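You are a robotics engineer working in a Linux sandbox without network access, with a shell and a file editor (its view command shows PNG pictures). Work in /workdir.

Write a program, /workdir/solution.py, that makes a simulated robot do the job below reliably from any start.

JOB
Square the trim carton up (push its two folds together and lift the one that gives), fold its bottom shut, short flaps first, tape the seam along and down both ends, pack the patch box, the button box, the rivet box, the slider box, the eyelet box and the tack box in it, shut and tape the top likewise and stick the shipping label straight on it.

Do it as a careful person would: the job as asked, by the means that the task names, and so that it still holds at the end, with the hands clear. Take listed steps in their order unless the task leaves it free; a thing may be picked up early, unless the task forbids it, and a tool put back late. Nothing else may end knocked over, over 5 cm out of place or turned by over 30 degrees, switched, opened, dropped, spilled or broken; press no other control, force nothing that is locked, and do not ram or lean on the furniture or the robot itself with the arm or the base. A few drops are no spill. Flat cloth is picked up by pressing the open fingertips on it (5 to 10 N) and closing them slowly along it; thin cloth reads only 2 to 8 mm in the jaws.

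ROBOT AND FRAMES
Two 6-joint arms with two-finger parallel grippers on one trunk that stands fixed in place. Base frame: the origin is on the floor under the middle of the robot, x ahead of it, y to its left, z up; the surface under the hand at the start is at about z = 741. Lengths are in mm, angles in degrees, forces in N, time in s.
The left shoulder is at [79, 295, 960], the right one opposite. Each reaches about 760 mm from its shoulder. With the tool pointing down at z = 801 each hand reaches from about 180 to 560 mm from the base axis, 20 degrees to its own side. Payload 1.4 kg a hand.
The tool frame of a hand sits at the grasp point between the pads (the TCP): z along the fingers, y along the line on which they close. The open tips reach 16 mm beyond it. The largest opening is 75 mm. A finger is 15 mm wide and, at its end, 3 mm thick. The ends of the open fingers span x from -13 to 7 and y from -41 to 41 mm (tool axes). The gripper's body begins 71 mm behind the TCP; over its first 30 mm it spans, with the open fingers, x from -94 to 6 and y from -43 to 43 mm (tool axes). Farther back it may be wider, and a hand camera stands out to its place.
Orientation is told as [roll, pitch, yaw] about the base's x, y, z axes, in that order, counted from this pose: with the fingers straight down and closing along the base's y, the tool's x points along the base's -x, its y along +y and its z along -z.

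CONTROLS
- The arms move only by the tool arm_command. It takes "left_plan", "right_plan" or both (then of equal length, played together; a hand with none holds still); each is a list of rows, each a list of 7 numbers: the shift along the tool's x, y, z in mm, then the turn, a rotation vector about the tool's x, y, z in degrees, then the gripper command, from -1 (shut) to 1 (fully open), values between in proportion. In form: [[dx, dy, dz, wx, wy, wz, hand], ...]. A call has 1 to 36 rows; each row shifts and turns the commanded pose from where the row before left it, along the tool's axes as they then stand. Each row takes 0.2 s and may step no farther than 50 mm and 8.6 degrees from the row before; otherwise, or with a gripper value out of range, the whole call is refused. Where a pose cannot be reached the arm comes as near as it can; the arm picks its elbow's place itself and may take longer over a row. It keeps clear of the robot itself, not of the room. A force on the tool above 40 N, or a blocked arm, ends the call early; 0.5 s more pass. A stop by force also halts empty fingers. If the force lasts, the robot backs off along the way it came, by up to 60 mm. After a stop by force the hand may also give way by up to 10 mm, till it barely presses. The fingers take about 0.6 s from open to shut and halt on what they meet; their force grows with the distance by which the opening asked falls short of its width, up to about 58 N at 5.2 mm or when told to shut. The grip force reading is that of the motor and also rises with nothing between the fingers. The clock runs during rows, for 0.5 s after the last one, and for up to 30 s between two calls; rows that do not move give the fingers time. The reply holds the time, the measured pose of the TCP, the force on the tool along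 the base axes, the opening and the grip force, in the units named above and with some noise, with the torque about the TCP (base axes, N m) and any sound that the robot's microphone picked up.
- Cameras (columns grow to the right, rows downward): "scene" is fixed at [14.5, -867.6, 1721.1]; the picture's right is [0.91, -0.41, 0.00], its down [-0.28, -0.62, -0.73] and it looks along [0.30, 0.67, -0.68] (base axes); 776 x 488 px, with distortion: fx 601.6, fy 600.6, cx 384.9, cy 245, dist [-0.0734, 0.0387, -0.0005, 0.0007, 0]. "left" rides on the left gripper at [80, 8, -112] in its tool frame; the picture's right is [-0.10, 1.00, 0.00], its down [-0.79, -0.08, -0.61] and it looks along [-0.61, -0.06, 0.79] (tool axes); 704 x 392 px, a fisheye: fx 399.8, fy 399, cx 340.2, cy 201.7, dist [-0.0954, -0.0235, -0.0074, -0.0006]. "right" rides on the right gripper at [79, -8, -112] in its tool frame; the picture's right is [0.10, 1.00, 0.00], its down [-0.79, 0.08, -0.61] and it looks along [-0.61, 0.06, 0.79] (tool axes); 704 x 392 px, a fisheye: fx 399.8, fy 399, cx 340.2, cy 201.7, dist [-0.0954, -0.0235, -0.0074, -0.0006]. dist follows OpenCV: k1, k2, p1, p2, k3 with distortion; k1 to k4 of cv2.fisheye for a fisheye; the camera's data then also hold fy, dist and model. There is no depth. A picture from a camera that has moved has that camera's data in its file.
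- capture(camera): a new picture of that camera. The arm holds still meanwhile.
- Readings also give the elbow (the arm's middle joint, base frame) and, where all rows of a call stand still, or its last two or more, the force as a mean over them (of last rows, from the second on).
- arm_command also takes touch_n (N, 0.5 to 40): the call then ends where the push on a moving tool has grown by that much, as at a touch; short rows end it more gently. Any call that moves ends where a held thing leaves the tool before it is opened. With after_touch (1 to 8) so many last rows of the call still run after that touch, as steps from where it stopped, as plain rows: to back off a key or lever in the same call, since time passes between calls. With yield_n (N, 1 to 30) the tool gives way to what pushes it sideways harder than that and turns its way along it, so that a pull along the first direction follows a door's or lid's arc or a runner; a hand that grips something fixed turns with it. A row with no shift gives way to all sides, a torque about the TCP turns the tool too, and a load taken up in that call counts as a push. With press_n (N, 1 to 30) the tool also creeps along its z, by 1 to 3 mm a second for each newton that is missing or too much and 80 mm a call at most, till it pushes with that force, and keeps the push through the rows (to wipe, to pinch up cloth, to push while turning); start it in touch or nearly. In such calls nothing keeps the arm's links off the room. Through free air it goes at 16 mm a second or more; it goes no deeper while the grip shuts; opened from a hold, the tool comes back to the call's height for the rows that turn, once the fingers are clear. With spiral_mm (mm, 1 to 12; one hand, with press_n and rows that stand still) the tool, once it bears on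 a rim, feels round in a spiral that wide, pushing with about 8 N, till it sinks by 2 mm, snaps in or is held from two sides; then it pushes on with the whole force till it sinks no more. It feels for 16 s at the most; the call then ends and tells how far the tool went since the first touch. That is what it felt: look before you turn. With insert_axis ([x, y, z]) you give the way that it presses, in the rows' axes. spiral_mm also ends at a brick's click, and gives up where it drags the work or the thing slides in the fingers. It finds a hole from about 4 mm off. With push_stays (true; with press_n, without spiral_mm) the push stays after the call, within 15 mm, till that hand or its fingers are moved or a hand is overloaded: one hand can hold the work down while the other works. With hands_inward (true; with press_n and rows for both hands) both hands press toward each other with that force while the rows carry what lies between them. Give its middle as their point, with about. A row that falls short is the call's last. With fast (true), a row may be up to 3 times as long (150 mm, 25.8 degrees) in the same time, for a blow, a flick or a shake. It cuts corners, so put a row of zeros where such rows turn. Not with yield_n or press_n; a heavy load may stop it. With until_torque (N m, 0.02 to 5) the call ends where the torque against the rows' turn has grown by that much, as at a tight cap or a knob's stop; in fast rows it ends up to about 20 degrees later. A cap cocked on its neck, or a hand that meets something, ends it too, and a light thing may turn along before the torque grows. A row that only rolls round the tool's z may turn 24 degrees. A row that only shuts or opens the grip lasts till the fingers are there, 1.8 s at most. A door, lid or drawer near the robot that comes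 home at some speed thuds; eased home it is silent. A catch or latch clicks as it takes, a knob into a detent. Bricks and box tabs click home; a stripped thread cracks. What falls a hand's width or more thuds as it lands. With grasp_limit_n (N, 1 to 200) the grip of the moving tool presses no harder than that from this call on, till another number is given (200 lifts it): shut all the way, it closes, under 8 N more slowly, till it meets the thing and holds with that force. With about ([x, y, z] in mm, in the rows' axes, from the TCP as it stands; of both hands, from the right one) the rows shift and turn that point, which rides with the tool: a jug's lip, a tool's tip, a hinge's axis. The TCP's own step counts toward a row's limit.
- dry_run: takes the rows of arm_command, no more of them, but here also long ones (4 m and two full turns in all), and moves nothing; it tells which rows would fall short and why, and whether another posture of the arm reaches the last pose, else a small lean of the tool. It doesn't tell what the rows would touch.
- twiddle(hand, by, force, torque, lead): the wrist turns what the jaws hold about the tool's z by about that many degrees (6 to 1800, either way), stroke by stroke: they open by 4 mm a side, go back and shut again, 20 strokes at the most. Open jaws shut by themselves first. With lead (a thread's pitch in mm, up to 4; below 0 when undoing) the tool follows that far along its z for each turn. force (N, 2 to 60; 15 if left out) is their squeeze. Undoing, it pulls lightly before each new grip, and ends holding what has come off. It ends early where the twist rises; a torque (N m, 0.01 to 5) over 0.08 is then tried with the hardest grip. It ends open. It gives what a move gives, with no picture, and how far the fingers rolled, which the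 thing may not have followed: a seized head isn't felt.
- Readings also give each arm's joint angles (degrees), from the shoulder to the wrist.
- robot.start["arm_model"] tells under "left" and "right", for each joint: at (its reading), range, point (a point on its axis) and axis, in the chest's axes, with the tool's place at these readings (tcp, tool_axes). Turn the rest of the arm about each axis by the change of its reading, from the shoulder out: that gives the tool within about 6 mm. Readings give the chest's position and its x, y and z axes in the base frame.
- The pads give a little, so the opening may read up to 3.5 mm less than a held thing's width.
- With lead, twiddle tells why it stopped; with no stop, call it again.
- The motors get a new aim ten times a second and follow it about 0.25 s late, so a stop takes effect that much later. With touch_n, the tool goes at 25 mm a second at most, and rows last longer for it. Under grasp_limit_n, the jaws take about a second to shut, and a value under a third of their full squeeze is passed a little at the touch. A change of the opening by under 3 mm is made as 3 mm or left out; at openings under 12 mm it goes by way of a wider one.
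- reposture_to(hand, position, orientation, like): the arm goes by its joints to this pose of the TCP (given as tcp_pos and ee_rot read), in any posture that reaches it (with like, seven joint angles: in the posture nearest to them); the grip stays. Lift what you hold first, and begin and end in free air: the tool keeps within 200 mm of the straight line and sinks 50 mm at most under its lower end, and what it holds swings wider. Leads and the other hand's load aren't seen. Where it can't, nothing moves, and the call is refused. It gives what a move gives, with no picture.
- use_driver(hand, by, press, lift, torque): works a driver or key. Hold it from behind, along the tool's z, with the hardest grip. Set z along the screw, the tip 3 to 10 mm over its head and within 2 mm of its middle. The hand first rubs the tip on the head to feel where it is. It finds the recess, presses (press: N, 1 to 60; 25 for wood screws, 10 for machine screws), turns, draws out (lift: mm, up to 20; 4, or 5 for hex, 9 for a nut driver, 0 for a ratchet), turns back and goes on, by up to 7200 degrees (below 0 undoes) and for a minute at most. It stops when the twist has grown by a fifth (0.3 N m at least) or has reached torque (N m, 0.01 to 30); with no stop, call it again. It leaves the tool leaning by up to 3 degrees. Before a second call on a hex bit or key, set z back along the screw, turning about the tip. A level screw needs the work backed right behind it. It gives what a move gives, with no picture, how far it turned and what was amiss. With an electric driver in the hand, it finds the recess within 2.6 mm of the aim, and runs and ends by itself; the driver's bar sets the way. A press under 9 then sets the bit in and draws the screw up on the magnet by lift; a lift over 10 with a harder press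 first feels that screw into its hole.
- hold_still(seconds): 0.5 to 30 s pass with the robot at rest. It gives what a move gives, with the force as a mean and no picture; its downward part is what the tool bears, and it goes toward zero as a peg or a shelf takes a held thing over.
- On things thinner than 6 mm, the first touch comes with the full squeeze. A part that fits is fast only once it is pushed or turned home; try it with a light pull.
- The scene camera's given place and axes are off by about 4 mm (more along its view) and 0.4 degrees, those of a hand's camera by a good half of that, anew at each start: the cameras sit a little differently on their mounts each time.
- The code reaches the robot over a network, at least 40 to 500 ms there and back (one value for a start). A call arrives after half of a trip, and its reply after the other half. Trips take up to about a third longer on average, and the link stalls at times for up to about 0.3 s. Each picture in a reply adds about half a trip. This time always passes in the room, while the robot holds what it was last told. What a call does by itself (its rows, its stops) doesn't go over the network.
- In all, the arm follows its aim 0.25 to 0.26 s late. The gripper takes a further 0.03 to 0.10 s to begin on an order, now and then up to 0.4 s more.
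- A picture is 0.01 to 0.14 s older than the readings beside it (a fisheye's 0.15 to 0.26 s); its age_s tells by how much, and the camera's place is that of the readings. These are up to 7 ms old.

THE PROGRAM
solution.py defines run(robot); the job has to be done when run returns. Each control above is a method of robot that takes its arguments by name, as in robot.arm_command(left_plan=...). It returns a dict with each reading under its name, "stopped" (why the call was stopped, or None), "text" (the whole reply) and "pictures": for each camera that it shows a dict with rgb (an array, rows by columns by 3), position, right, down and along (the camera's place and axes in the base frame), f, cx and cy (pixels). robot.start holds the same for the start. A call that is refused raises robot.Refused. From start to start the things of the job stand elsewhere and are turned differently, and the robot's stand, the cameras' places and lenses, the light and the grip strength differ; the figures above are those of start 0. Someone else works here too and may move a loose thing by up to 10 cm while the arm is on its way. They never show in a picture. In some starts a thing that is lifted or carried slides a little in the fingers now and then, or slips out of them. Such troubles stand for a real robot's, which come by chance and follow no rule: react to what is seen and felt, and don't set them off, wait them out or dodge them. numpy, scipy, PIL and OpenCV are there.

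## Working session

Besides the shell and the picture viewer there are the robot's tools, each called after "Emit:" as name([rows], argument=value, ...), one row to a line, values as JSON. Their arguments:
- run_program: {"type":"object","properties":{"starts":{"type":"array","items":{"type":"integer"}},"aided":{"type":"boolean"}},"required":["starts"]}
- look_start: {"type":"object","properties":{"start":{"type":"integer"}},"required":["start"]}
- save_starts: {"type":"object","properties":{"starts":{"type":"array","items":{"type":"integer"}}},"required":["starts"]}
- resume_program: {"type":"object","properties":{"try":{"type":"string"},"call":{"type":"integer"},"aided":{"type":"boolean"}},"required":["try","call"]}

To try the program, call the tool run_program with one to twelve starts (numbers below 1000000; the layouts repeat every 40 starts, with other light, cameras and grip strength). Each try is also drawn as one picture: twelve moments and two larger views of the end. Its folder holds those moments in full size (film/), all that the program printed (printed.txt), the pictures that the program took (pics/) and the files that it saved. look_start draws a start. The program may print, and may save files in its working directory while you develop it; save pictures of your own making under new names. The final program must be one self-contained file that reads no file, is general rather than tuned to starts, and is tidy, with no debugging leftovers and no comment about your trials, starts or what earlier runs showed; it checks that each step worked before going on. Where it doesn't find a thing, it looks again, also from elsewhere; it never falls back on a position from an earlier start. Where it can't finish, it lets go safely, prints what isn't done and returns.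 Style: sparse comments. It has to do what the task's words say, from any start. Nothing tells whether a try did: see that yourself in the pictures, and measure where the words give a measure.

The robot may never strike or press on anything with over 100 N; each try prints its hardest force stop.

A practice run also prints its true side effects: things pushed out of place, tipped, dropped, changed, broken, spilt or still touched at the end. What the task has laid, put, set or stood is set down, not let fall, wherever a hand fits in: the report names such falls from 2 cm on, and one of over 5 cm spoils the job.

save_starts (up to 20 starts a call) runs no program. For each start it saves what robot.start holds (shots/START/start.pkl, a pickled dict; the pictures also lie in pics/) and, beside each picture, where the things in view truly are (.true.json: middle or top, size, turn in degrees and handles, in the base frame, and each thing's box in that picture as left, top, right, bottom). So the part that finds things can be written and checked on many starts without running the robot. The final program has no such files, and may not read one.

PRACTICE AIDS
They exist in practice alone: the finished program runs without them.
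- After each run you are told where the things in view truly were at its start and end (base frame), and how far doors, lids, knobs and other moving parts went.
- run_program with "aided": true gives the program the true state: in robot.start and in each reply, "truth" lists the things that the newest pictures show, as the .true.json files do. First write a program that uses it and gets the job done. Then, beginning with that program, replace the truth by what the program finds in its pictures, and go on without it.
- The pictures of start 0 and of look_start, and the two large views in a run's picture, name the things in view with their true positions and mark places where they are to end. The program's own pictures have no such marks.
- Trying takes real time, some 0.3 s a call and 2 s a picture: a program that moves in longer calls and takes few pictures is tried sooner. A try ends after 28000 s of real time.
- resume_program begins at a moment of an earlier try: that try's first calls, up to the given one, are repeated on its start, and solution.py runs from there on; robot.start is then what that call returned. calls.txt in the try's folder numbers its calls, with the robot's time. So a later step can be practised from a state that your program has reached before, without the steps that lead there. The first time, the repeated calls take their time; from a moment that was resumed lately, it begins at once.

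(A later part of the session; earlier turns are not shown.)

```bash
cd /workdir && cat src/f_job.py
```

```text
# ---------------------------------------------------------------- the job

# Joint angles, left and right, that show the table from many sides and tell the arms' errors apart.
LOOKS = (((2, -1, 94, 75, 90, 2), (46, 2, 116, 31, 116, 22)), ((6, 29, 59, 77, 79, -35), (39, 29, 78, 53, 109, 11)),
         ((5, 40, 67, 75, 84, -85), (48, 1, 121, 12, 109, -11)), ((-14, 17, 134, -49, 57, -55), (6, 14, 129, 17, 25, 79)),
         ((-15, 16, 112, 63, 37, -49), (8, 35, 83, 46, 52, -64)), ((46, 32, 86, 61, 132, 66), (-16, 29, 123, -42, 33, 80)),
         ((33, 2, 128, 11, 111, 47), (-15, 14, 119, 6, 56, -57)), ((45, 13, 104, 2, 133, -23), (1, 12, 85, 64, 103, 31)),
         ((41, 11, 109, 46, 127, -95), (-34, 8, 84, 75, 89, -3)), ((34, -11, 96, 71, 83, -16), (34, -11, 96, 71, 83, -16)))
SEARCH = ((-13, -12, 108, 74, 101, 26), (-19, 28, 70, 80, 91, 95), (5, -4, 95, 78, 90, 0), (-17, 12, 75, 75, 81, -71),
          (-17, 4, 82, 67, 115, -100), (20, 12, 85, 73, 112, -62), (34, -11, 96, 71, 83, -16))
WATCH, ASIDE = (V(*LOOKS[-1][0]), V(15, -25, 80, 78, 95, -50)), V(-25, -5, 92, 70, 90, 0)
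GUN = "tape gun"

# Angle, radius, lean, jaw gap, torque and slope of the push, as the fingertips follow a flap.
# A finger only grips while it lies within some 40 degrees of the card, hence the small leans at first.
BRACE = (0, -8, 33, 75)
SHORT_FOLD = ((0, 62, 30, 75, 60, 75), (15, 62, 22, 75, 220, 60), (28, 61, 11, 75, 300, 47), (40, 60, 2, 75, 330, 37), (58, 58, 16, 75, 360, 22),
              (75, 58, 26, 75, 380, 10), (90, 60, 30, 75, 400, 0), (105, 60, 28, 73, 420, 0), (120, 60, 26, 62, 440, 0),
              (135, 60, 24, 50, 400, 0), (146, 60, 20, 40, 260, 0), (158, 60, 12, 28, 140, 0))
LONG_FOLD = ((0, 66, 32, 75, 80, 75), (10, 66, 28, 75, 240, 70), (20, 66, 20, 75, 360, 62), (30, 66, 20, 75, 430, 54), (42, 64, 25, 75, 470, 44),
             (53, 62, 28, 75, 480, 34), (64, 61, 30, 75, 480, 24), (76, 60, 31, 75, 480, 14), (90, 60, 30, 75, 520, 2))

# Across the seam and height of each box's inner lower edge, and its roll while it is set down.
# Two stacks in the middle leave the short flaps room to be bent in.
SLOTS = dict(zip(BOXES, ((-12, 0, 14), (7, 0, 4), (-15, 36, 8), (9, 34, 4), (-16, 66, 5), (10, 64, 4))))


def in_work_area(spot):
    return spot[1] < np.interp(spot[0], (520, 660), (300, 190))


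class Job:
    def __init__(self, robot):
        self.arms = Arms(robot)
        self.carton = self.table = self.label = self.gun = self.gun_home = self.gun_held = None
        self.boxes, self.taken_at = {}, {}
        self.handled, self.loose = None, ()
        self.lost_over_carton = self.taped = self.label_tried = False

    # ------------------------------------------------------------ looking

    def survey(self):
        arms, views = self.arms, []
        arms.room.update(unknown=[block((500, 0, 760), (350, 700, 75))], leaflet=[block((760, 0, 860), (140, 400, 140))])
        for left, right in LOOKS:
            arms.travel(left=V(*left), right=V(*right), grip=OPEN, still=2, margin=20)
            views += [arms.picture(s) for s in SIDES]
        arms.correct(fit_errors(arms.nominal, views))
        arms.gain = {s: white_balance([view for view in views if view.side == s]) for s in SIDES}
        for view in views:
            view.gain, (view.p, view.R) = arms.gain[view.side], camera_pose(arms.nominal[view.side], view, arms.error[view.side])
        note("survey", keep=("survey", views))
        self.table = Table(views)
        arms.room["leaflet"] = [find_leaflet(views) or arms.room["leaflet"][0]]
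        self.label = self.look_for("label", partial(find_label, table=self.table), "right", views)
        arms.room["feeder"] = feeder_blocks(self.label)
        self.look_for_gun(views)
        for name in BOXES:
            self.look_for_box(name, views)
        self.expect(self.look_for("carton", find_flat_carton, "right", views))
        del arms.room["unknown"]
        note("found", self, check=views)

    def look_for(self, name, find, first, views=()):
        """Finds a thing in some pictures, or else in more that one hand and then the other takes of the table."""
        views = list(views)
        found = views and find(views)
        for s in (first, OTHER[first]):
            if not found:
                self.park(OTHER[s])
                for joints in SEARCH:
                    self.arms.travel(grip=OPEN, still=2, **{s: V(*joints)})
                    views.append(self.arms.picture(s))
                note("search %s" % name, keep=("search", views, name))
                found = find(views)
        if not found:
            raise Failed("the %s is not to be seen" % name)
        return found

    def expect(self, carton):
        self.carton = carton
        self.arms.room["carton"] = carton.panels()

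    def watch(self, looks=1):
        """Looks at the carton from above and takes over where and how it stands."""
        views = []
        for k, joints in enumerate(WATCH):
            self.arms.travel(grip=OPEN, still=2, left=joints, right=joints)
            views += [self.arms.picture(s) for s in SIDES]
            carton = k + 1 >= looks and fit_carton(views, self.carton, self.loose)
            if carton:
                break
        carton = carton or fit_carton(views, self.carton, self.loose, wide=True)
        note("watch", keep=("carton", views, self.carton, self.loose), found=carton)
        if not carton:
            raise Failed("the carton is not to be seen")
        self.expect(carton)
        return carton

    def park(self, s):
        if np.abs(self.arms.aim(s) - PARK).max() > 5:
            self.arms.travel(**{s: PARK})

    def let_go(self):
        """Puts back what the hands hold, opens them and draws back those that are down among the things."""
        arms = self.arms
        if self.carton:
            self.expect(self.carton)
        for s in sorted(SIDES, key=lambda s: arms.holds[s] is not None):
            if arms.holds[s] is not None:
                with suppress(Failed):
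                    arms.go(step=15, **{s: raised(arms.pose(s), 70)})
                with suppress(Failed):
                    arms.travel(speed=0.7, **{s: raised(self.taken_at[s], 45)})
                    arms.go(step=12, **{s: raised(self.taken_at[s], 2)})
            arms.release(s)
            if arms.clearance({side: arms.aim(side) for side in SIDES}, [s]) < 15 or arms.point(s, TIP)[2] < TABLE + 90:
                arms.go(rows=3, **{s: (*arms.pose(s), max(arms.grip[s], opening(arms.width(s) + 15)))})
                arms.go(step=15, **{s: arms.first_in_reach(s, back(arms.pose(s), 55), raised(arms.pose(s), 55), arms.pose(s))})

    def recover(self):
        """After a mishap: frees the hands, and looks again at the carton and at what was being handled."""
        if self.handled in BOXES and self.carton.end[2] > 0.5:
            self.lost_over_carton |= distance([V(*self.arms.pose("left")[0][:2], TABLE + 50)], [self.carton.body()]) < 10
        self.let_go()
        if "unknown" in self.arms.room:
            return
        self.watch(2 if self.loose else 1)
        if self.handled == GUN:
            self.look_for_gun()
        elif self.handled:
            self.look_for_box(self.handled)
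        self.handled = None

    # ------------------------------------------------------------ squaring and moving the carton

    def squaring_room(self, carton):
        outline = np.array([carton.centre + carton.seam * u + carton.end * v for u in range(-208, 209, 52) for v in (-135, 0, 135)])
        with self.arms.supposing(OPEN, "carton", "table"):
            near = [b for name in ("feeder", "gun", "leaflet", "boxes") for b in self.arms.room[name]]
            return min(distance(outline, near), *(self.arms.ease(s, Squaring(carton).key_poses(s)) for s in SIDES))

    def centre_flat_carton(self):
        """Sees to it that the flat carton lies where both hands get at its folds; tells whether it does."""
        places = [(x, y) for x in range(400, 294, -15) for y in range(-140, -34, 15) if x == 400 or x - 70 > self.table.near]
        goal = max((self.carton.rested(place, lying(yaw)) for place in places for yaw in (0, 5, -5)),
                   key=lambda c: min(self.squaring_room(c), 22) - abs(c.yaw) / 2 - abs(c.centre[0] - 400) / 20 - abs(c.centre[1] + 100) / 30)
        for drags in range(4):
            carton, room = self.carton, self.squaring_room(self.carton)
            note("flat carton from %s %.0f room %.0f to %s %.0f room %.0f" % (I(carton.centre), carton.yaw, room, I(goal.centre), goal.yaw, self.squaring_room(goal)))
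            if abs(carton.yaw) < 10 and carton.centre[0] < 425 and room > min(14, self.squaring_room(goal) - 3) - 3 * drags:
                return True
            self.drag(goal)
        return False

    def drag(self, goal):
        """Drags the flat carton under two fingertips."""
        arms, carton = self.arms, self.carton
        lag = {s: np.zeros(3) for s in SIDES}
        with arms.supposing(SHUT, "carton", "table"):
            how = {s: max(itertools.product((0, 35), (0, -12, -24)), key=lambda how, s=s: how[1] / 20 + min(
                15, arms.ease(s, [Squaring(at).on_top(s, *how, h)[0] for at in (carton, goal) for h in (0, 55)]))) for s in SIDES}

        def pressing(at, force, h=8):
            aims = {s: Squaring(at).on_top(s, *how[s], h) for s in SIDES}
            return {s: arms.bend(s, pose, lag[s] - EZ * force, tip) for s, (pose, tip) in aims.items()}

        arms.travel(grip=SHUT, **pressing(carton, 0, 55))
        arms.room["carton"] = []
        arms.go(step=12, **pressing(carton, 8))
        for f in (0.15, 0.35, 0.55, 0.75, 0.9, 1, 1):
            at = carton.rested(carton.centre + (goal.centre - carton.centre) * f, lying(carton.yaw + (goal.yaw - carton.yaw) * f * f))
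            arms.go(step=12, **pressing(at, 8))
            felt = {s: 0.25 * lag[s] + 0.75 * arms.force(s, TIP) * V(1, 1, 0) for s in SIDES}
            pinch = at.seam * (at.seam @ (felt["left"] - felt["right"])) / 2
            lag.update({s: np.clip(felt[s] - pinch * SIGN[s], -7, 7) for s in SIDES})
            note("drag %.1f lag %s %s" % (f, *lag.values()), self)
        lag.update({s: np.zeros(3) for s in SIDES})
        arms.go(step=12, **pressing(goal, 0, 55))
        self.expect(goal)
        self.watch()

    def squeeze(self, plan, left, right, push, down=(4, 0), step=8):
        """Both hands push toward each other; returns the height of the right fingertip."""
        arms = self.arms
        arms.go(step=step, **{s: arms.bend(s, pose, plan.right * SIGN[s] * push - EZ * weight, point)
                              for s, (pose, point), weight in zip(SIDES, (left, right), down)})
        note("both %d" % push, self, plan.pivot, plan.right)
        return arms.point("right", right[1])[2]

    def lead(self, plan, angle, right):
        torque = min(700, 100 + 20 * (angle - self.carton.shear))
        push = torque * (LONG + SHORT * cos(angle)) / (2 * LONG * SHORT * sin(angle))
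        self.squeeze(plan, plan.left_fold(), right, push, (6, torque / (2 * LONG)))
        plan.butt(self.arms.point("left", TIP))

    def open_up(self):
        """Squeezes the folds of the flat carton till it gives, and leads the right one up and over."""
        arms, plan = self.arms, Squaring(self.carton)
        arms.travel(left=plan.left_fold(14, 45)[0], right=plan.right_fold(20, 45)[0], grip=SHUT, margin=20)
        arms.room["carton"] = []
        self.squeeze(plan, plan.left_fold(12), plan.right_fold(20), 0, (3, 2), 15)
        plan.butt(arms.point("left", TIP))
        self.squeeze(plan, plan.left_fold(), plan.right_fold(0), 5, (5, 1))
        lifted = self.squeeze(plan, plan.left_fold(), plan.right_fold(0, 34), 8)
        for push in range(12, 33, 4):
            if self.squeeze(plan, plan.left_fold(), plan.right_fold(0, 34), push, step=5) > lifted + 9:
                break
        for row in plan.ARC:
            self.lead(plan, row[0], plan.arc(*row))
        arms.go(left=[plan.left_fold()[0], plan.left_fold(15, 5)[0], plan.left_fold(40, 40)[0]], step=12,
                right=[plan.arc(90, -16, -17)[0], plan.arc(60, 0, -5, 10)[0], plan.arc(55, 0, -5, 50)[0]])
        self.expect(Carton(self.carton.centre, self.carton.R, 55).rested(plan.pivot - plan.right * (LONG - SHORT * cos(55)), self.carton.R))

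    def overbend(self):
        """Bends the half-open carton past square, so that it springs back to square."""
        arms, shear, plan = self.arms, self.carton.shear, Squaring(self.carton)
        arms.travel(left=plan.left_fold(14, 45)[0], right=plan.astride(shear, off=22, up=25)[0], grip={"left": SHUT, "right": OPEN}, margin=20)
        arms.room["carton"] = []
        self.squeeze(plan, plan.left_fold(12), plan.astride(shear, off=18), 0, (3, 0), 15)
        plan.butt(arms.point("left", TIP))
        for angle in [*np.arange(shear, 95, 14), 100, 108]:
            self.lead(plan, angle, plan.astride(angle))

        def press(angle, push, down, off=0, up=0):
            pose, point = plan.astride(angle, plan.PRESSER, off, up)
            return arms.bend("right", pose, -plan.right * push - EZ * down, point)

        arms.go(left=[plan.left_fold(45, 25)[0], plan.left_fold(120, 70)[0]], right=press(110, 2, 6), step=20)
        arms.go(right=[press(angle, 2.5, 10) for angle in (112, 123, 135)], step=8)
        note("over", self, plan.pivot, plan.right)
        arms.go(right=arms.cmd["right"], rows=12)
        arms.go(right=[press(122, 0, 3), press(105, 0, 0, 5, 4), press(90, 0, 0, 15, 15), press(80, 0, 0, 25, 65)], step=12)
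        self.expect(Carton(self.carton.centre, self.carton.R, 87).rested(plan.pivot - plan.right * LONG, self.carton.R))

    def square_up(self):
        for _ in range(6):
            if self.carton.shear > 78:
                return
            if self.carton.shear > 30:
                self.overbend()
            elif self.centre_flat_carton():
                self.open_up()
            self.watch()
        raise Failed("the carton does not stay square")

    def clamp(self, axis, place, R):
        """The least room that a carry leaves with the best grips of both hands, and that carry."""
        clamp = Clamp(self.carton, axis, place, R)
        with self.arms.supposing(SHUT, "carton"):
            rooms, clamp.how = zip(*(self.arms.easiest(s, clamp.options(s), 18 if self.carton.R[2, 1] < -0.5 and self.carton.flaps.max() < 45 else 99) for s in SIDES))
        note("clamp %s %s" % (np.round(rooms), clamp.how))
        return min(rooms), clamp

    def carry(self, clamp):
        arms = self.arms

        def poses(stages):
            hands = {s: [(clamp.hand(s, carton, *how, off), force) for carton, off, force in stages] for s, how in zip(SIDES, clamp.how)}
            return {s: [arms.bend(s, pose, (EZ * 0.055 - out) * force, tip) for (pose, out, tip), force in hands[s]] for s in SIDES}

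        arms.travel(grip=SHUT, **{s: way[0] for s, way in poses([(clamp.start, 35, 0)]).items()})
        arms.room["carton"] = []
        arms.go(step=10, **poses([(clamp.start, 0, 0), (clamp.start, 0, 10)]))
        for way in (clamp.way[:5], clamp.way[5:]):
            arms.go(step=14, **poses([(carton, 0, 10) for carton in way]))
            note("carry", self, clamp=clamp)
        arms.go(step=12, **poses([(clamp.way[-1], 0, 0), (clamp.way[-1], 35, 0)]))
        self.expect(self.carton.rested(clamp.way[-1].centre, clamp.way[-1].R))
        self.watch()

    def bring(self, place, R, within=20, askew=6):
        """Carries the carton to a place between both hands; at a steep slant they take it by its long walls."""
        for _ in range(4):
            if self.carton.near(place, R, within, askew):
                return
            if self.carton.yaw < 44:
                room, clamp = self.clamp(0, place, R)
            else:
                room, clamp = self.clamp(1, place, R) if R[1, 0] < cos(30) else self.clamp(1, (420, -25), upright(37))
            if room < -4:
                break
            self.carry(clamp)
        raise Failed("the hands cannot carry the carton from where it is")

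    def stand_on_its_top(self):
        if self.carton.end[2] < 0.5:
            self.bring((430, -15), lying(0))
        self.bring((380, -10), upright(0), 30, 10)

    def turn_over(self):
        """Two quarter turns away from the robot."""
        self.loose = ()
        if self.carton.end[2] > 0.5:
            self.bring((435, 0), upright(0))
        if self.carton.end[2] > -0.5:
            self.bring((415, 0), turn(EY, 90) @ upright(0))
        self.bring((380, 15), turn(EY, 180) @ upright(0), 30, 10)
        self.expect(self.carton.other_end())

    def slide(self, place, yaw):
        """Slides the open carton by a long flap; tells whether the hand gets at it."""
        arms, carton = self.arms, self.carton
        way = [carton.rested(carton.centre[:2] * (1 - f) + V(*place) * f, upright(carton.yaw * (1 - f) + yaw * f)) for f in np.linspace(0, 1, 9)]
        with arms.supposing(opening(45), "carton"):
            if abs(carton.flaps[2]) > 12 or arms.ease("left", [back(nip(carton), 75), *map(nip, way)]) < 2:
                return False
        arms.travel(left=back(nip(carton), 75), right=ASIDE, grip=opening(45))
        arms.go(left=nip(carton), step=20)
        arms.jaws("left", SHUT, grasp_limit_n=200)
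        arms.room["carton"] = []
        arms.go(left=[nip(c) for c in way[1:]], step=15)
        arms.reach("left", nip(way[-1]), 2, tolerance=4)
        arms.jaws("left", opening(45))
        arms.go(left=back(arms.cmd["left"], 80))
        self.expect(way[-1])
        self.watch()
        return True

    def settle(self, place, yaw, within, askew):
        """Sees to it that the standing carton is at a place."""
        for _ in range(3):
            if self.carton.near(place, upright(yaw), within, askew) or not self.slide(place, yaw):
                break
        self.bring(place, upright(yaw), within, askew)

    # ------------------------------------------------------------ folding

    def fold(self, flaps, tilts, plan, away):
        """Each hand in turn folds a flap, pushing as much harder as it lags, while the other braces the wall across."""
        arms, carton = self.arms, self.carton
        flaps, tilts = dict(zip(SIDES, flaps)), dict(zip(SIDES, tilts))

        def touch(s, row, off=0):
            return fingertip_on_flap(carton, flaps[s], *row[:4], np.interp(row[0], (45, 90), tilts[s]), off)

        rows, forces = {"left": BRACE, "right": plan[0]}, dict.fromkeys(SIDES, np.zeros(3))
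        arms.travel(grip=OPEN, **{s: touch(s, rows[s], 28)[0] for s in SIDES})
        note("at the flaps", self)
        arms.room["carton"] = []
        for other, s in OTHER.items():
            out, extra = carton.hinge(flaps[s])[1], V(0.5, 0)
            if rows[s] == BRACE:
                arms.go(step=15, **{s: [touch(s, row, 12)[0] for row in (BRACE, plan[0])]})
            for rows[s] in plan:
                angle, radius, _, _, torque, slope = rows[s]
                into_and_along = np.array([-out * cos(angle - less) - EZ * sin(angle - less) for less in (4, 94)])
                forces[s] = (-out * sin(slope) - EZ * cos(slope)) * torque / (radius * sin(angle + slope)) + extra @ into_and_along
                forces[other] = forces[other] * EZ - out * (forces[s] @ out) * (angle < 100)
                aims = {hand: touch(hand, rows[hand]) for hand in SIDES}
                arms.go(step=9, **{hand: arms.bend(hand, pose, forces[hand], tip) for hand, (pose, tip) in aims.items()})
                extra = np.clip(extra + 0.75 * into_and_along @ (arms.force(s, aims[s][1]) - forces[s]), (0, -1.5), (13 - torque / radius, 2.5))
                note("fold %d extra %.1f %.1f" % (angle, *extra) + "".join(" %s in %d up %d" % (h[0], *((arms.point(h, t) - p[0] - p[1] @ t) @ V(-carton.hinge(flaps[h])[1], EZ).T)) for h, (p, t) in aims.items()), self)
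        arms.go(rows=10, **arms.cmd)
        arms.go(step=12, **{s: [touch(s, row)[0] for row in away] for s in SIDES})

    def fold_short_flaps(self):
        self.settle((385, 10), -3, 40, 16)
        self.loose, self.taped = (1, 3), False
        self.fold((1, 3), ((28, 14), (28, 14)), SHORT_FOLD, ((120, 60, 26, 70), (90, 61, 30, 75), (60, 64, 38, 75), (30, 120, 50, 75)))
        self.carton.flaps[[1, 3]] = 95
        self.expect(self.carton)
        if self.watch(2).flaps[[1, 3]].min() < 83:
            raise Failed("a short flap springs back")

    def taping_place(self):
        """At this slant both arms have room, and the gun passes the label's feeder."""
        return (412, max(-52, footprint(self.arms.room["feeder"])[:, 1].max() + 155)), 52

    def fold_long_flaps(self):
        self.loose = (0, 2)
        self.settle(*self.taping_place(), 14, 3.5)
        self.fold((0, 2), ((42, 39), (12, 3)), LONG_FOLD, ((70, 64, 35, 75), (45, 68, 42, 75), (25, 125, 42, 75)))
        self.carton.flaps[[0, 2]] = 50
        self.expect(self.carton)
        if self.watch(2).flaps[[0, 2]].min() < 40:
            raise Failed("a long flap springs back")
```

```bash
cd /workdir && cat src/g_tape.py src/h_boxes.py
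```

```text
    # ------------------------------------------------------------ the tape gun

    def look_for_gun(self, views=()):
        self.gun = self.look_for(GUN, partial(find_gun, table=self.table), "right", views)
        self.arms.room["gun"] = gun_blocks(*self.gun)

    def see_gun(self, guess):
        view = self.arms.picture("right")
        gun = fit_gun(view, guess)
        note("gun", keep=("gun", [view], guess), found=gun)
        if gun is None:
            raise Failed("the tape gun is not where it was")
        self.gun, self.arms.room["gun"] = gun, gun_blocks(*gun)

    def gun_room(self, flip, *guns):
        with self.arms.supposing(opening(60), "gun", "table"):
            return min(self.arms.ease("right", approach(gun_grip(gun, flip), 90, 40)) for gun in guns)

    def take_gun(self, flip):
        arms, self.handled = self.arms, GUN
        arms.travel(right=back(gun_grip(self.gun, flip), 90), grip=opening(60), still=2)
        self.see_gun(self.gun)
        gun, pose = self.gun, gun_grip(self.gun, flip)
        arms.reach("right", back(pose, 35), 2, 20)
        self.see_gun(gun)
        if abs((self.gun[0] - gun[0]) @ gun[1][:, 1]) > 8 or norm(self.gun[0] - gun[0]) > 20:
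            raise Failed("the tape gun has been moved")
        arms.room["gun"] = []
        arms.reach("right", pose, 2)
        if not 18 < arms.jaws("right", SHUT, grasp_limit_n=200) < 25:
            raise Failed("the tape gun is not in the fingers")
        self.gun, self.gun_home, self.gun_held, self.taken_at["right"] = gun, self.gun_home or gun, in_hand(pose, *gun), pose
        arms.holds["right"], arms.load["right"] = arms.width("right"), gun_spheres(self.gun_held)
        arms.weight["right"] = 4.4, self.gun_held[0] + self.gun_held[1] @ V(45, 15, 0)
        arms.go(right=raised(pose, 40), step=15)

    def put_gun(self, gun):
        arms = self.arms
        pose = holding(self.gun_held, *gun)
        arms.travel(right=raised(pose, 40), speed=0.7)
        arms.go(right=raised(pose, 3), step=12)
        arms.release("right")
        arms.go(right=pose, rows=4)
        arms.jaws("right", opening(60))
        arms.go(right=[back(pose, 90)] * 3)
        self.see_gun(gun)
        self.handled = None

    def regrip_spot(self):
        feeder, aside = self.arms.room["feeder"], self.taping_place()[0][1]
        spots = itertools.product(range(270, 411, 20), range(-680, -419, 20), range(15, 76, 10))
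        for x, y, yaw in sorted(spots, key=lambda spot: abs(spot[0] - 330) + abs(spot[1] + 470 - aside) / 2 + abs(spot[2] - 45)):
            gun = V(x, y, GUN_HEIGHT) + rz(yaw) @ EX * 35, rz(yaw)
            blocks = gun_blocks(*gun)
            if (self.table.holds(footprint(blocks[1:]), -8) and footprint(blocks)[:, 1].max() < aside - 225
                    and apart(blocks, feeder) > 22 and min(self.gun_room(flip, gun) for flip in (1, -1)) > 8):
                return gun
        raise Failed("there is no room to regrip the tape gun")

    def move_gun(self, goal, within):
        for _ in range(3):
            if self.gun_home and norm(self.gun[0] - goal[0]) < within and self.gun[1][:, 0] @ goal[1][:, 0] > cos(10):
                return
            self.take_gun(max((1, -1), key=lambda flip: min(self.gun_room(flip, self.gun, goal), 8)))
            self.put_gun(goal)
        raise Failed("the tape gun does not stay where it is put")

    def ready_gun(self):
        """Lays the gun down turned, so that it can be taken in the grip for taping."""
        self.move_gun(self.regrip_spot(), 20)

    def return_gun(self):
        self.move_gun(self.gun_home, 24)

    def hold_flaps(self, plan):
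        arms = self.arms
        arms.travel(left=plan.astride(50, 72, 85), grip=opening(72))
        self.carton.flaps[[0, 2]] = 90
        arms.room["carton"] = []
        arms.go(left=[plan.astride(50, gap, up, 0, force) for up, gap, force in ((50, 72, 2), (35, 62, 12), (18, 52, 15), (0, 48, 17))], step=10)
        self.expect(self.carton)

    def run_tape(self, plan):
        """Up the far end, along the seam and down the near end, where tilting the gun back cuts the tape."""
        arms = self.arms
        arms.travel(right=plan.gun(-140, 35, -3), speed=0.7, still=2)
        note("over the seam", self, roller=plan.roller, cams=SIDES)
        arms.go(right=[plan.gun(-175, 25, -3), plan.gun(-175, -45, -3)], step=15)
        plan.roll((-155, -51, -3), (-138, -51, -3, 2), (-136, -51, -3, 5), level=True)
        plan.roll((-136, -40, -3, 5, 1), (-136, -27, -3, 5, 1), (-136, -12, -2, 5, 1), (-136, -6, -1, 1.5, 1), (-135, 10, 1, 1, 0), (-122, 13, 3, 1, -2),
                  (-110, 12, 4, 1, -7), (-80, 12, 6, 1, -8), (-48, 12, 7, 1, -10))
        arms.go(left=[plan.astride(60, 48, 12), plan.astride(50, 0, 20, 52), plan.beside(0, 12), plan.beside(16)], step=12)
        plan.roll((-10, 12, 9, 1, -8), (30, 12, 15, 1, -7), (65, 12, 24, 1, -7), (92, 12, 33, 1, -6), (108, 12, 40, 0, -5), (124, 10, 47, 0, -2))
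        plan.roll((136, -4, 51), (136, -22, 52), (134, -22, 52, -2), (134, -24, 52, -5, -1), level=True)
        plan.roll((134, -35, 51, -6, -2), (134, -46, 47, -6, -2))
        plan.cut = False
        for lean in range(42, 17, -4):
            if plan.cut:
                break
            plan.roll((134, -46, lean, -4, -1))
        plan.roll((134, -46, lean), (155, -46, lean), (170, -36, lean))
        arms.go(left=plan.beside(0, 60))
        arms.travel(left=ASIDE)
        arms.go(right=[plan.gun(*row) for row in ((170, 0, 25), (160, 70, 25), (160, 120, 15))], step=15)

    def end_is_taped(self, s):
        """Looks at the end wall on a hand's side."""
        arms, carton = self.arms, self.carton
        out = carton.seam * SIGN[s]
        at = carton.top() + out * LONG - EZ * 45
        for far, up, aside, spin in itertools.product((140, 100, 60), (115, 175), (0, 60, -60, 120), (0, 40, -40, 80, -80, 120, -120)):
            q = arms.gaze(s, at + out * far + EZ * up + carton.across * aside, at, spin)
            if q is not None and arms.kin[s].margin(q) > 5 and arms.clearance({OTHER[s]: arms.aim(OTHER[s]), s: q}, [s]) > 25:
                arms.travel(still=2, **{s: q})
                view = arms.picture(s)
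                note("end", keep=("end", [view], carton, SIGN[s]))
                arms.travel(**{s: WATCH[0]})
                note("bare %s" % bare_end(view, carton, out))
                return not bare_end(view, carton, out)
        return True

    def tape(self):
        if not self.taped:
            if self.gun_room(-1, self.gun) < 4:
                self.ready_gun()
            if self.carton.flaps[[0, 2]].min() < 40:
                self.fold_long_flaps()
            self.settle(*self.taping_place(), 22, 6)
            rest = self.gun
            self.take_gun(-1)
            plan = Taping(self.arms, self.carton, self.gun_held)
            self.hold_flaps(plan)
            self.run_tape(plan)
            self.taped = True
            self.put_gun(rest)
        self.taped = self.watch().flaps[[0, 2]].min() >= 80 and all(map(self.end_is_taped, SIDES))
        if not self.taped:
            raise Failed("the tape does not hold along the seam and down both ends")
        self.carton.flaps[[0, 2]], self.loose = 90, ()

    # ------------------------------------------------------------ the boxes

    def mind_boxes(self, but=None):
        self.arms.room["boxes"] = [box for name, box in self.boxes.items() if name != but]

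    def look_for_box(self, name, views=()):
        """A box that left the fingers over the open carton and is nowhere on the table has fallen in."""
        room, is_open = self.arms.room, self.carton and self.carton.end[2] > 0.5
        others = room["leaflet"] + room["feeder"] + [(centre, R, half + 25) for centre, R, half in room["gun"]]
        others += [self.carton.body(), *self.carton.panels()] if is_open else []

        def find(pictures):
            return find_box(pictures, name, self.table, others, tipped=not views) or self.lost_over_carton and len(pictures) > len(SEARCH)

        self.boxes.pop(name, None)
        self.mind_boxes()
        box = self.look_for(name, find, "left", views)
        note("%s found" % name, found=box)
        if isinstance(box, tuple):
            self.boxes[name] = box
        self.lost_over_carton = False
        self.mind_boxes()

    def see_box(self, s, name, guess, others=()):
        """Takes over where a box lies, from close by, and also some others if they show well."""
        view = self.arms.picture(s)
        box = fit_box(view, name, guess)
        note(name, keep=("box", [view], name, guess), found=box)
        if box is None:
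            raise Failed("the %s is not where it was" % name)
        self.boxes[name] = on_table(box)
        for other in others:
            if showing([view], self.boxes[other][0], faces(box)):
                seen = fit_box(view, other, self.boxes[other], 0.45)
                if seen and (seen[2] == self.boxes[other][2]).all():
                    self.boxes[other] = on_table(seen)
                note(other, found=self.boxes[other])
        return box

    def grasp(self, s, name, how):
        """Shuts a hand on a box; returns the box's pose in the hand."""
        arms, box, self.handled = self.arms, self.boxes[name], name
        self.mind_boxes()
        self.park(OTHER[s])
        arms.travel(grip=OPEN, still=2, **{s: back(box_grip(box, *how), 85)})
        for others, ahead in ((self.neighbours([name]), 30), ((), 0)):
            guess, box = box, self.see_box(s, name, box, others)
            self.mind_boxes(name)
            pose = box_grip(box, *how)
            with arms.supposing(OPEN, "table"):
                room = arms.ease(s, [pose, back(pose, 30)])
            if room < 0 or (box[2] != guess[2]).any() or norm((box[0] - guess[0])[:2]) > 10 + ahead / 2:
                self.handled = None
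                raise Failed("the %s lies otherwise than planned for" % name)
            arms.reach(s, back(pose, ahead), 3 if ahead else 1, 15 + ahead / 6)
        arms.jaws(s, SHUT, grasp_limit_n=14)
        width = arms.jaws(s, SHUT)
        if not -5 < width - 2 * box[2][how[0]] < 3 + abs(how[3]) / 3:
            raise Failed("the %s is not in the fingers" % name)
        centre, R = in_hand(arms.pose(s), box[0], box[1])
        arms.holds[s], self.taken_at[s] = width - abs(how[3]) / 3, pose
        note("grasped %s %s w %.1f" % (name, how, width))
        return centre * V(1, 0, 1), R

    def pick(self, s, name, how):
        arms, held, half = self.arms, self.grasp(s, name, how), self.boxes[name][2]
        arms.load[s] = np.array([[*held[0] + held[1] @ ((half - 14) * V(i, j, -1)), 16] for i in (1, -1) for j in (1, -1)])
        arms.go(step=20, **{s: arms.first_in_reach(s, raised(arms.cmd[s], 50), back(raised(arms.cmd[s], 30), 25), back(arms.cmd[s], 60))})
        return held

    def leave_box(self, s, name, goal):
        arms = self.arms
        arms.release(s)
        arms.jaws(s, OPEN)
        arms.go(**{s: [back(arms.cmd[s], 70)] * 3})
        self.see_box(s, name, goal)
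        self.mind_boxes()
        self.handled = None

    def packing_grip(self, box):
        return self.arms.easiest("left", [(how, approach(box_grip(box, *how))) for how in ((1, 1, 0, 0, -10), (1, -1, 0, 0, -10))])

    def lay_flat(self, name):
        """Rolls a box that has tipped over back onto a broad side; tells whether a hand has room for that."""
        arms, box = self.arms, self.boxes[name]
        self.mind_boxes(name)
        for s, flip in itertools.product(SIDES, (1, -1)):
            way, goal = box_roll(box, flip)
            with arms.supposing(OPEN):
                room = arms.ease(s, [back(way[0], 85), *way, back(way[-1], 70)])
            if room > 5 and self.table.holds(footprint([goal])) and distance(footprint([goal]), arms.room["boxes"] + arms.room["carton"]) > 8:
                self.grasp(s, name, (0, flip, 40, 0))
                way, goal = box_roll(self.boxes[name], flip)
                arms.go(step=10, **{s: way[1:]})
                self.leave_box(s, name, goal)
                return True
        return False

    def plan_shift(self, name, keep_free):
        """The hand, grip and goal that move a box to a free spot, best to one from which it can be packed; or None."""
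        arms, box = self.arms, self.boxes[name]
        self.mind_boxes(name)
        others = np.array([b[0][:2] for b in arms.room["boxes"]] + [(0, 0)])
        grips = [(axis, flip, lean, twist) for twist in (0, 15, -15, 30, -30) for lean in (0, 15, 25, 35, 42, 50)
                 for axis in (1, 0) for flip in (1, -1) if axis or not twist or box[2][0] < 30]
        grips.sort(key=lambda how: 2 * (how[0] == 0 and box[2][0] > 30) + (how[2] > 45))
        grid = [V(x, y) for x in range(270, 641, 20) for y in range(100, 561, 20)]
        grid = [p for p in grid if self.table.holds(p + V((1, 1), (1, -1), (-1, 1), (-1, -1)) * 38) and norm(p - box[0][:2]) > 30
                and distance([V(*p, TABLE + 15)], arms.room["carton"] + arms.room["leaflet"]) > 50]

        def merit(spot):
            return min(np.linalg.norm(others - spot, axis=1).min(), 100) - abs(norm(spot - V(60, 300)) - 370) / 6 - abs(spot[1] - 380) / 20

        for s in SIDES:
            spots = sorted((p for p in grid if (not keep_free(p) if s == "left" else norm(p - V(60, -300)) < 660)), key=merit)[:-40:-2]
            for how in grips:
                if arms.ease(s, approach(box_grip(box, *how)), 5) < 6:
                    continue
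                for spot in spots:
                    goals = [goal for yaw in range(0, 360, 15) for goal in [box_at(box, spot, yaw)] if apart([goal], arms.room["boxes"]) > 12]
                    rooms = [arms.ease(s, approach(box_grip(goal, *how), 70), 7) for goal in goals]
                    ranked = [(min(room, max(self.packing_grip(goal)[0], 7.5)), k) for k, (room, goal) in enumerate(zip(rooms, goals)) if room > 8]
                    if ranked:
                        note("shift %s %s %s from %s to %s room %.0f" % (name, s, how, box[0][:2], spot, max(ranked)[0]))
                        return s, how, goals[max(ranked)[1]]
        return None

    def shift_one(self, names, keep_free):
        """Moves the first of these boxes that can be moved; tells whether there was one."""
        for name in names:
            with self.arms.supposing(OPEN):
                plan = self.plan_shift(name, keep_free)
            if plan:
                s, how, goal = plan
                pose = holding(self.pick(s, name, how), *goal[:2])
                self.arms.travel(**{s: raised(pose, 50)})
                self.arms.reach(s, raised(pose, -2), step=20)
                self.leave_box(s, name, goal)
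                return True
        return False

    def neighbours(self, names):
        return [other for other, box in self.boxes.items() if other not in names
                and min(norm(box[0] - self.boxes[name][0]) for name in names) < 150]

    def clear_work_area(self, must=True):
        for _ in range(14):
            names = sorted((name for name, box in self.boxes.items() if in_work_area(box[0])), key=lambda name: self.boxes[name][0][0])
            if not names or not self.shift_one(names + self.neighbours(names) * must, in_work_area):
                break
        self.mind_boxes()

    def make_room(self):
        self.clear_work_area(must=False)
        self.centre_flat_carton()
        self.clear_work_area()

    def pack(self, name):
        self.settle((392, 35), -15, 16, 5)
        for _ in range(6):
            if name not in self.boxes:
                return
            self.mind_boxes(name)
            tipped = self.boxes[name][2][2] > BOXES[name][2] / 2
            with self.arms.supposing(OPEN):
                room, how = self.packing_grip(self.boxes[name])
            if room > 6 and not tipped:
                self.put_in(name, self.pick("left", name, how))
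            elif not (tipped and self.lay_flat(name) or self.shift_one([name] + self.neighbours([name]), lambda spot: spot[1] < 250)):
                break
        raise Failed("the %s cannot be reached" % name)

    def put_in(self, name, held):
        arms, carton = self.arms, self.carton
        side, height, roll = SLOTS[name]
        half, out = BOXES[name] / 2, np.sign(side)
        floor = V(*carton.centre[:2], TABLE + 4)

        def over_slot(up):
            tilt, R = turn(carton.seam, roll * out), carton.R
            R = R @ rz(180) if holding(held, floor, R)[1][:, 0] @ carton.seam < 0 else R
            return holding(held, floor + EZ * (height + up) + carton.across * side + tilt @ (carton.across * out * half[1] + EZ * half[2]), tilt @ R)

        way = [(floor + EZ * z - carton.seam * (10 + 100 * tip) + carton.across * 6,
                axes(-EZ - (carton.seam + carton.across * 0.6) * tip, carton.seam)) for z, tip in ((240, 0.25), (160, 0), (85 + height * 0.9, 0))]
        arms.travel(left=way[0])
        arms.go(left=way[1:], step=25)
        arms.reach("left", over_slot(40), 3, tolerance=2)
        arms.reach("left", over_slot(-1))
        arms.release("left")
        arms.jaws("left", opening(2 * half[1] + 7))
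        arms.reach("left", back(over_slot(0), 28))
        arms.go(left=way[:0:-1], step=25)
        view = arms.picture("left")
        note("packed", self, keep=("packed", [view], name, carton))
        arms.go(left=way[0])
        if not in_carton([view], name, carton):
            raise Failed("the %s is not in the carton" % name)
        del self.boxes[name]
        self.handled = None
        if not self.boxes:
            self.watch()
```

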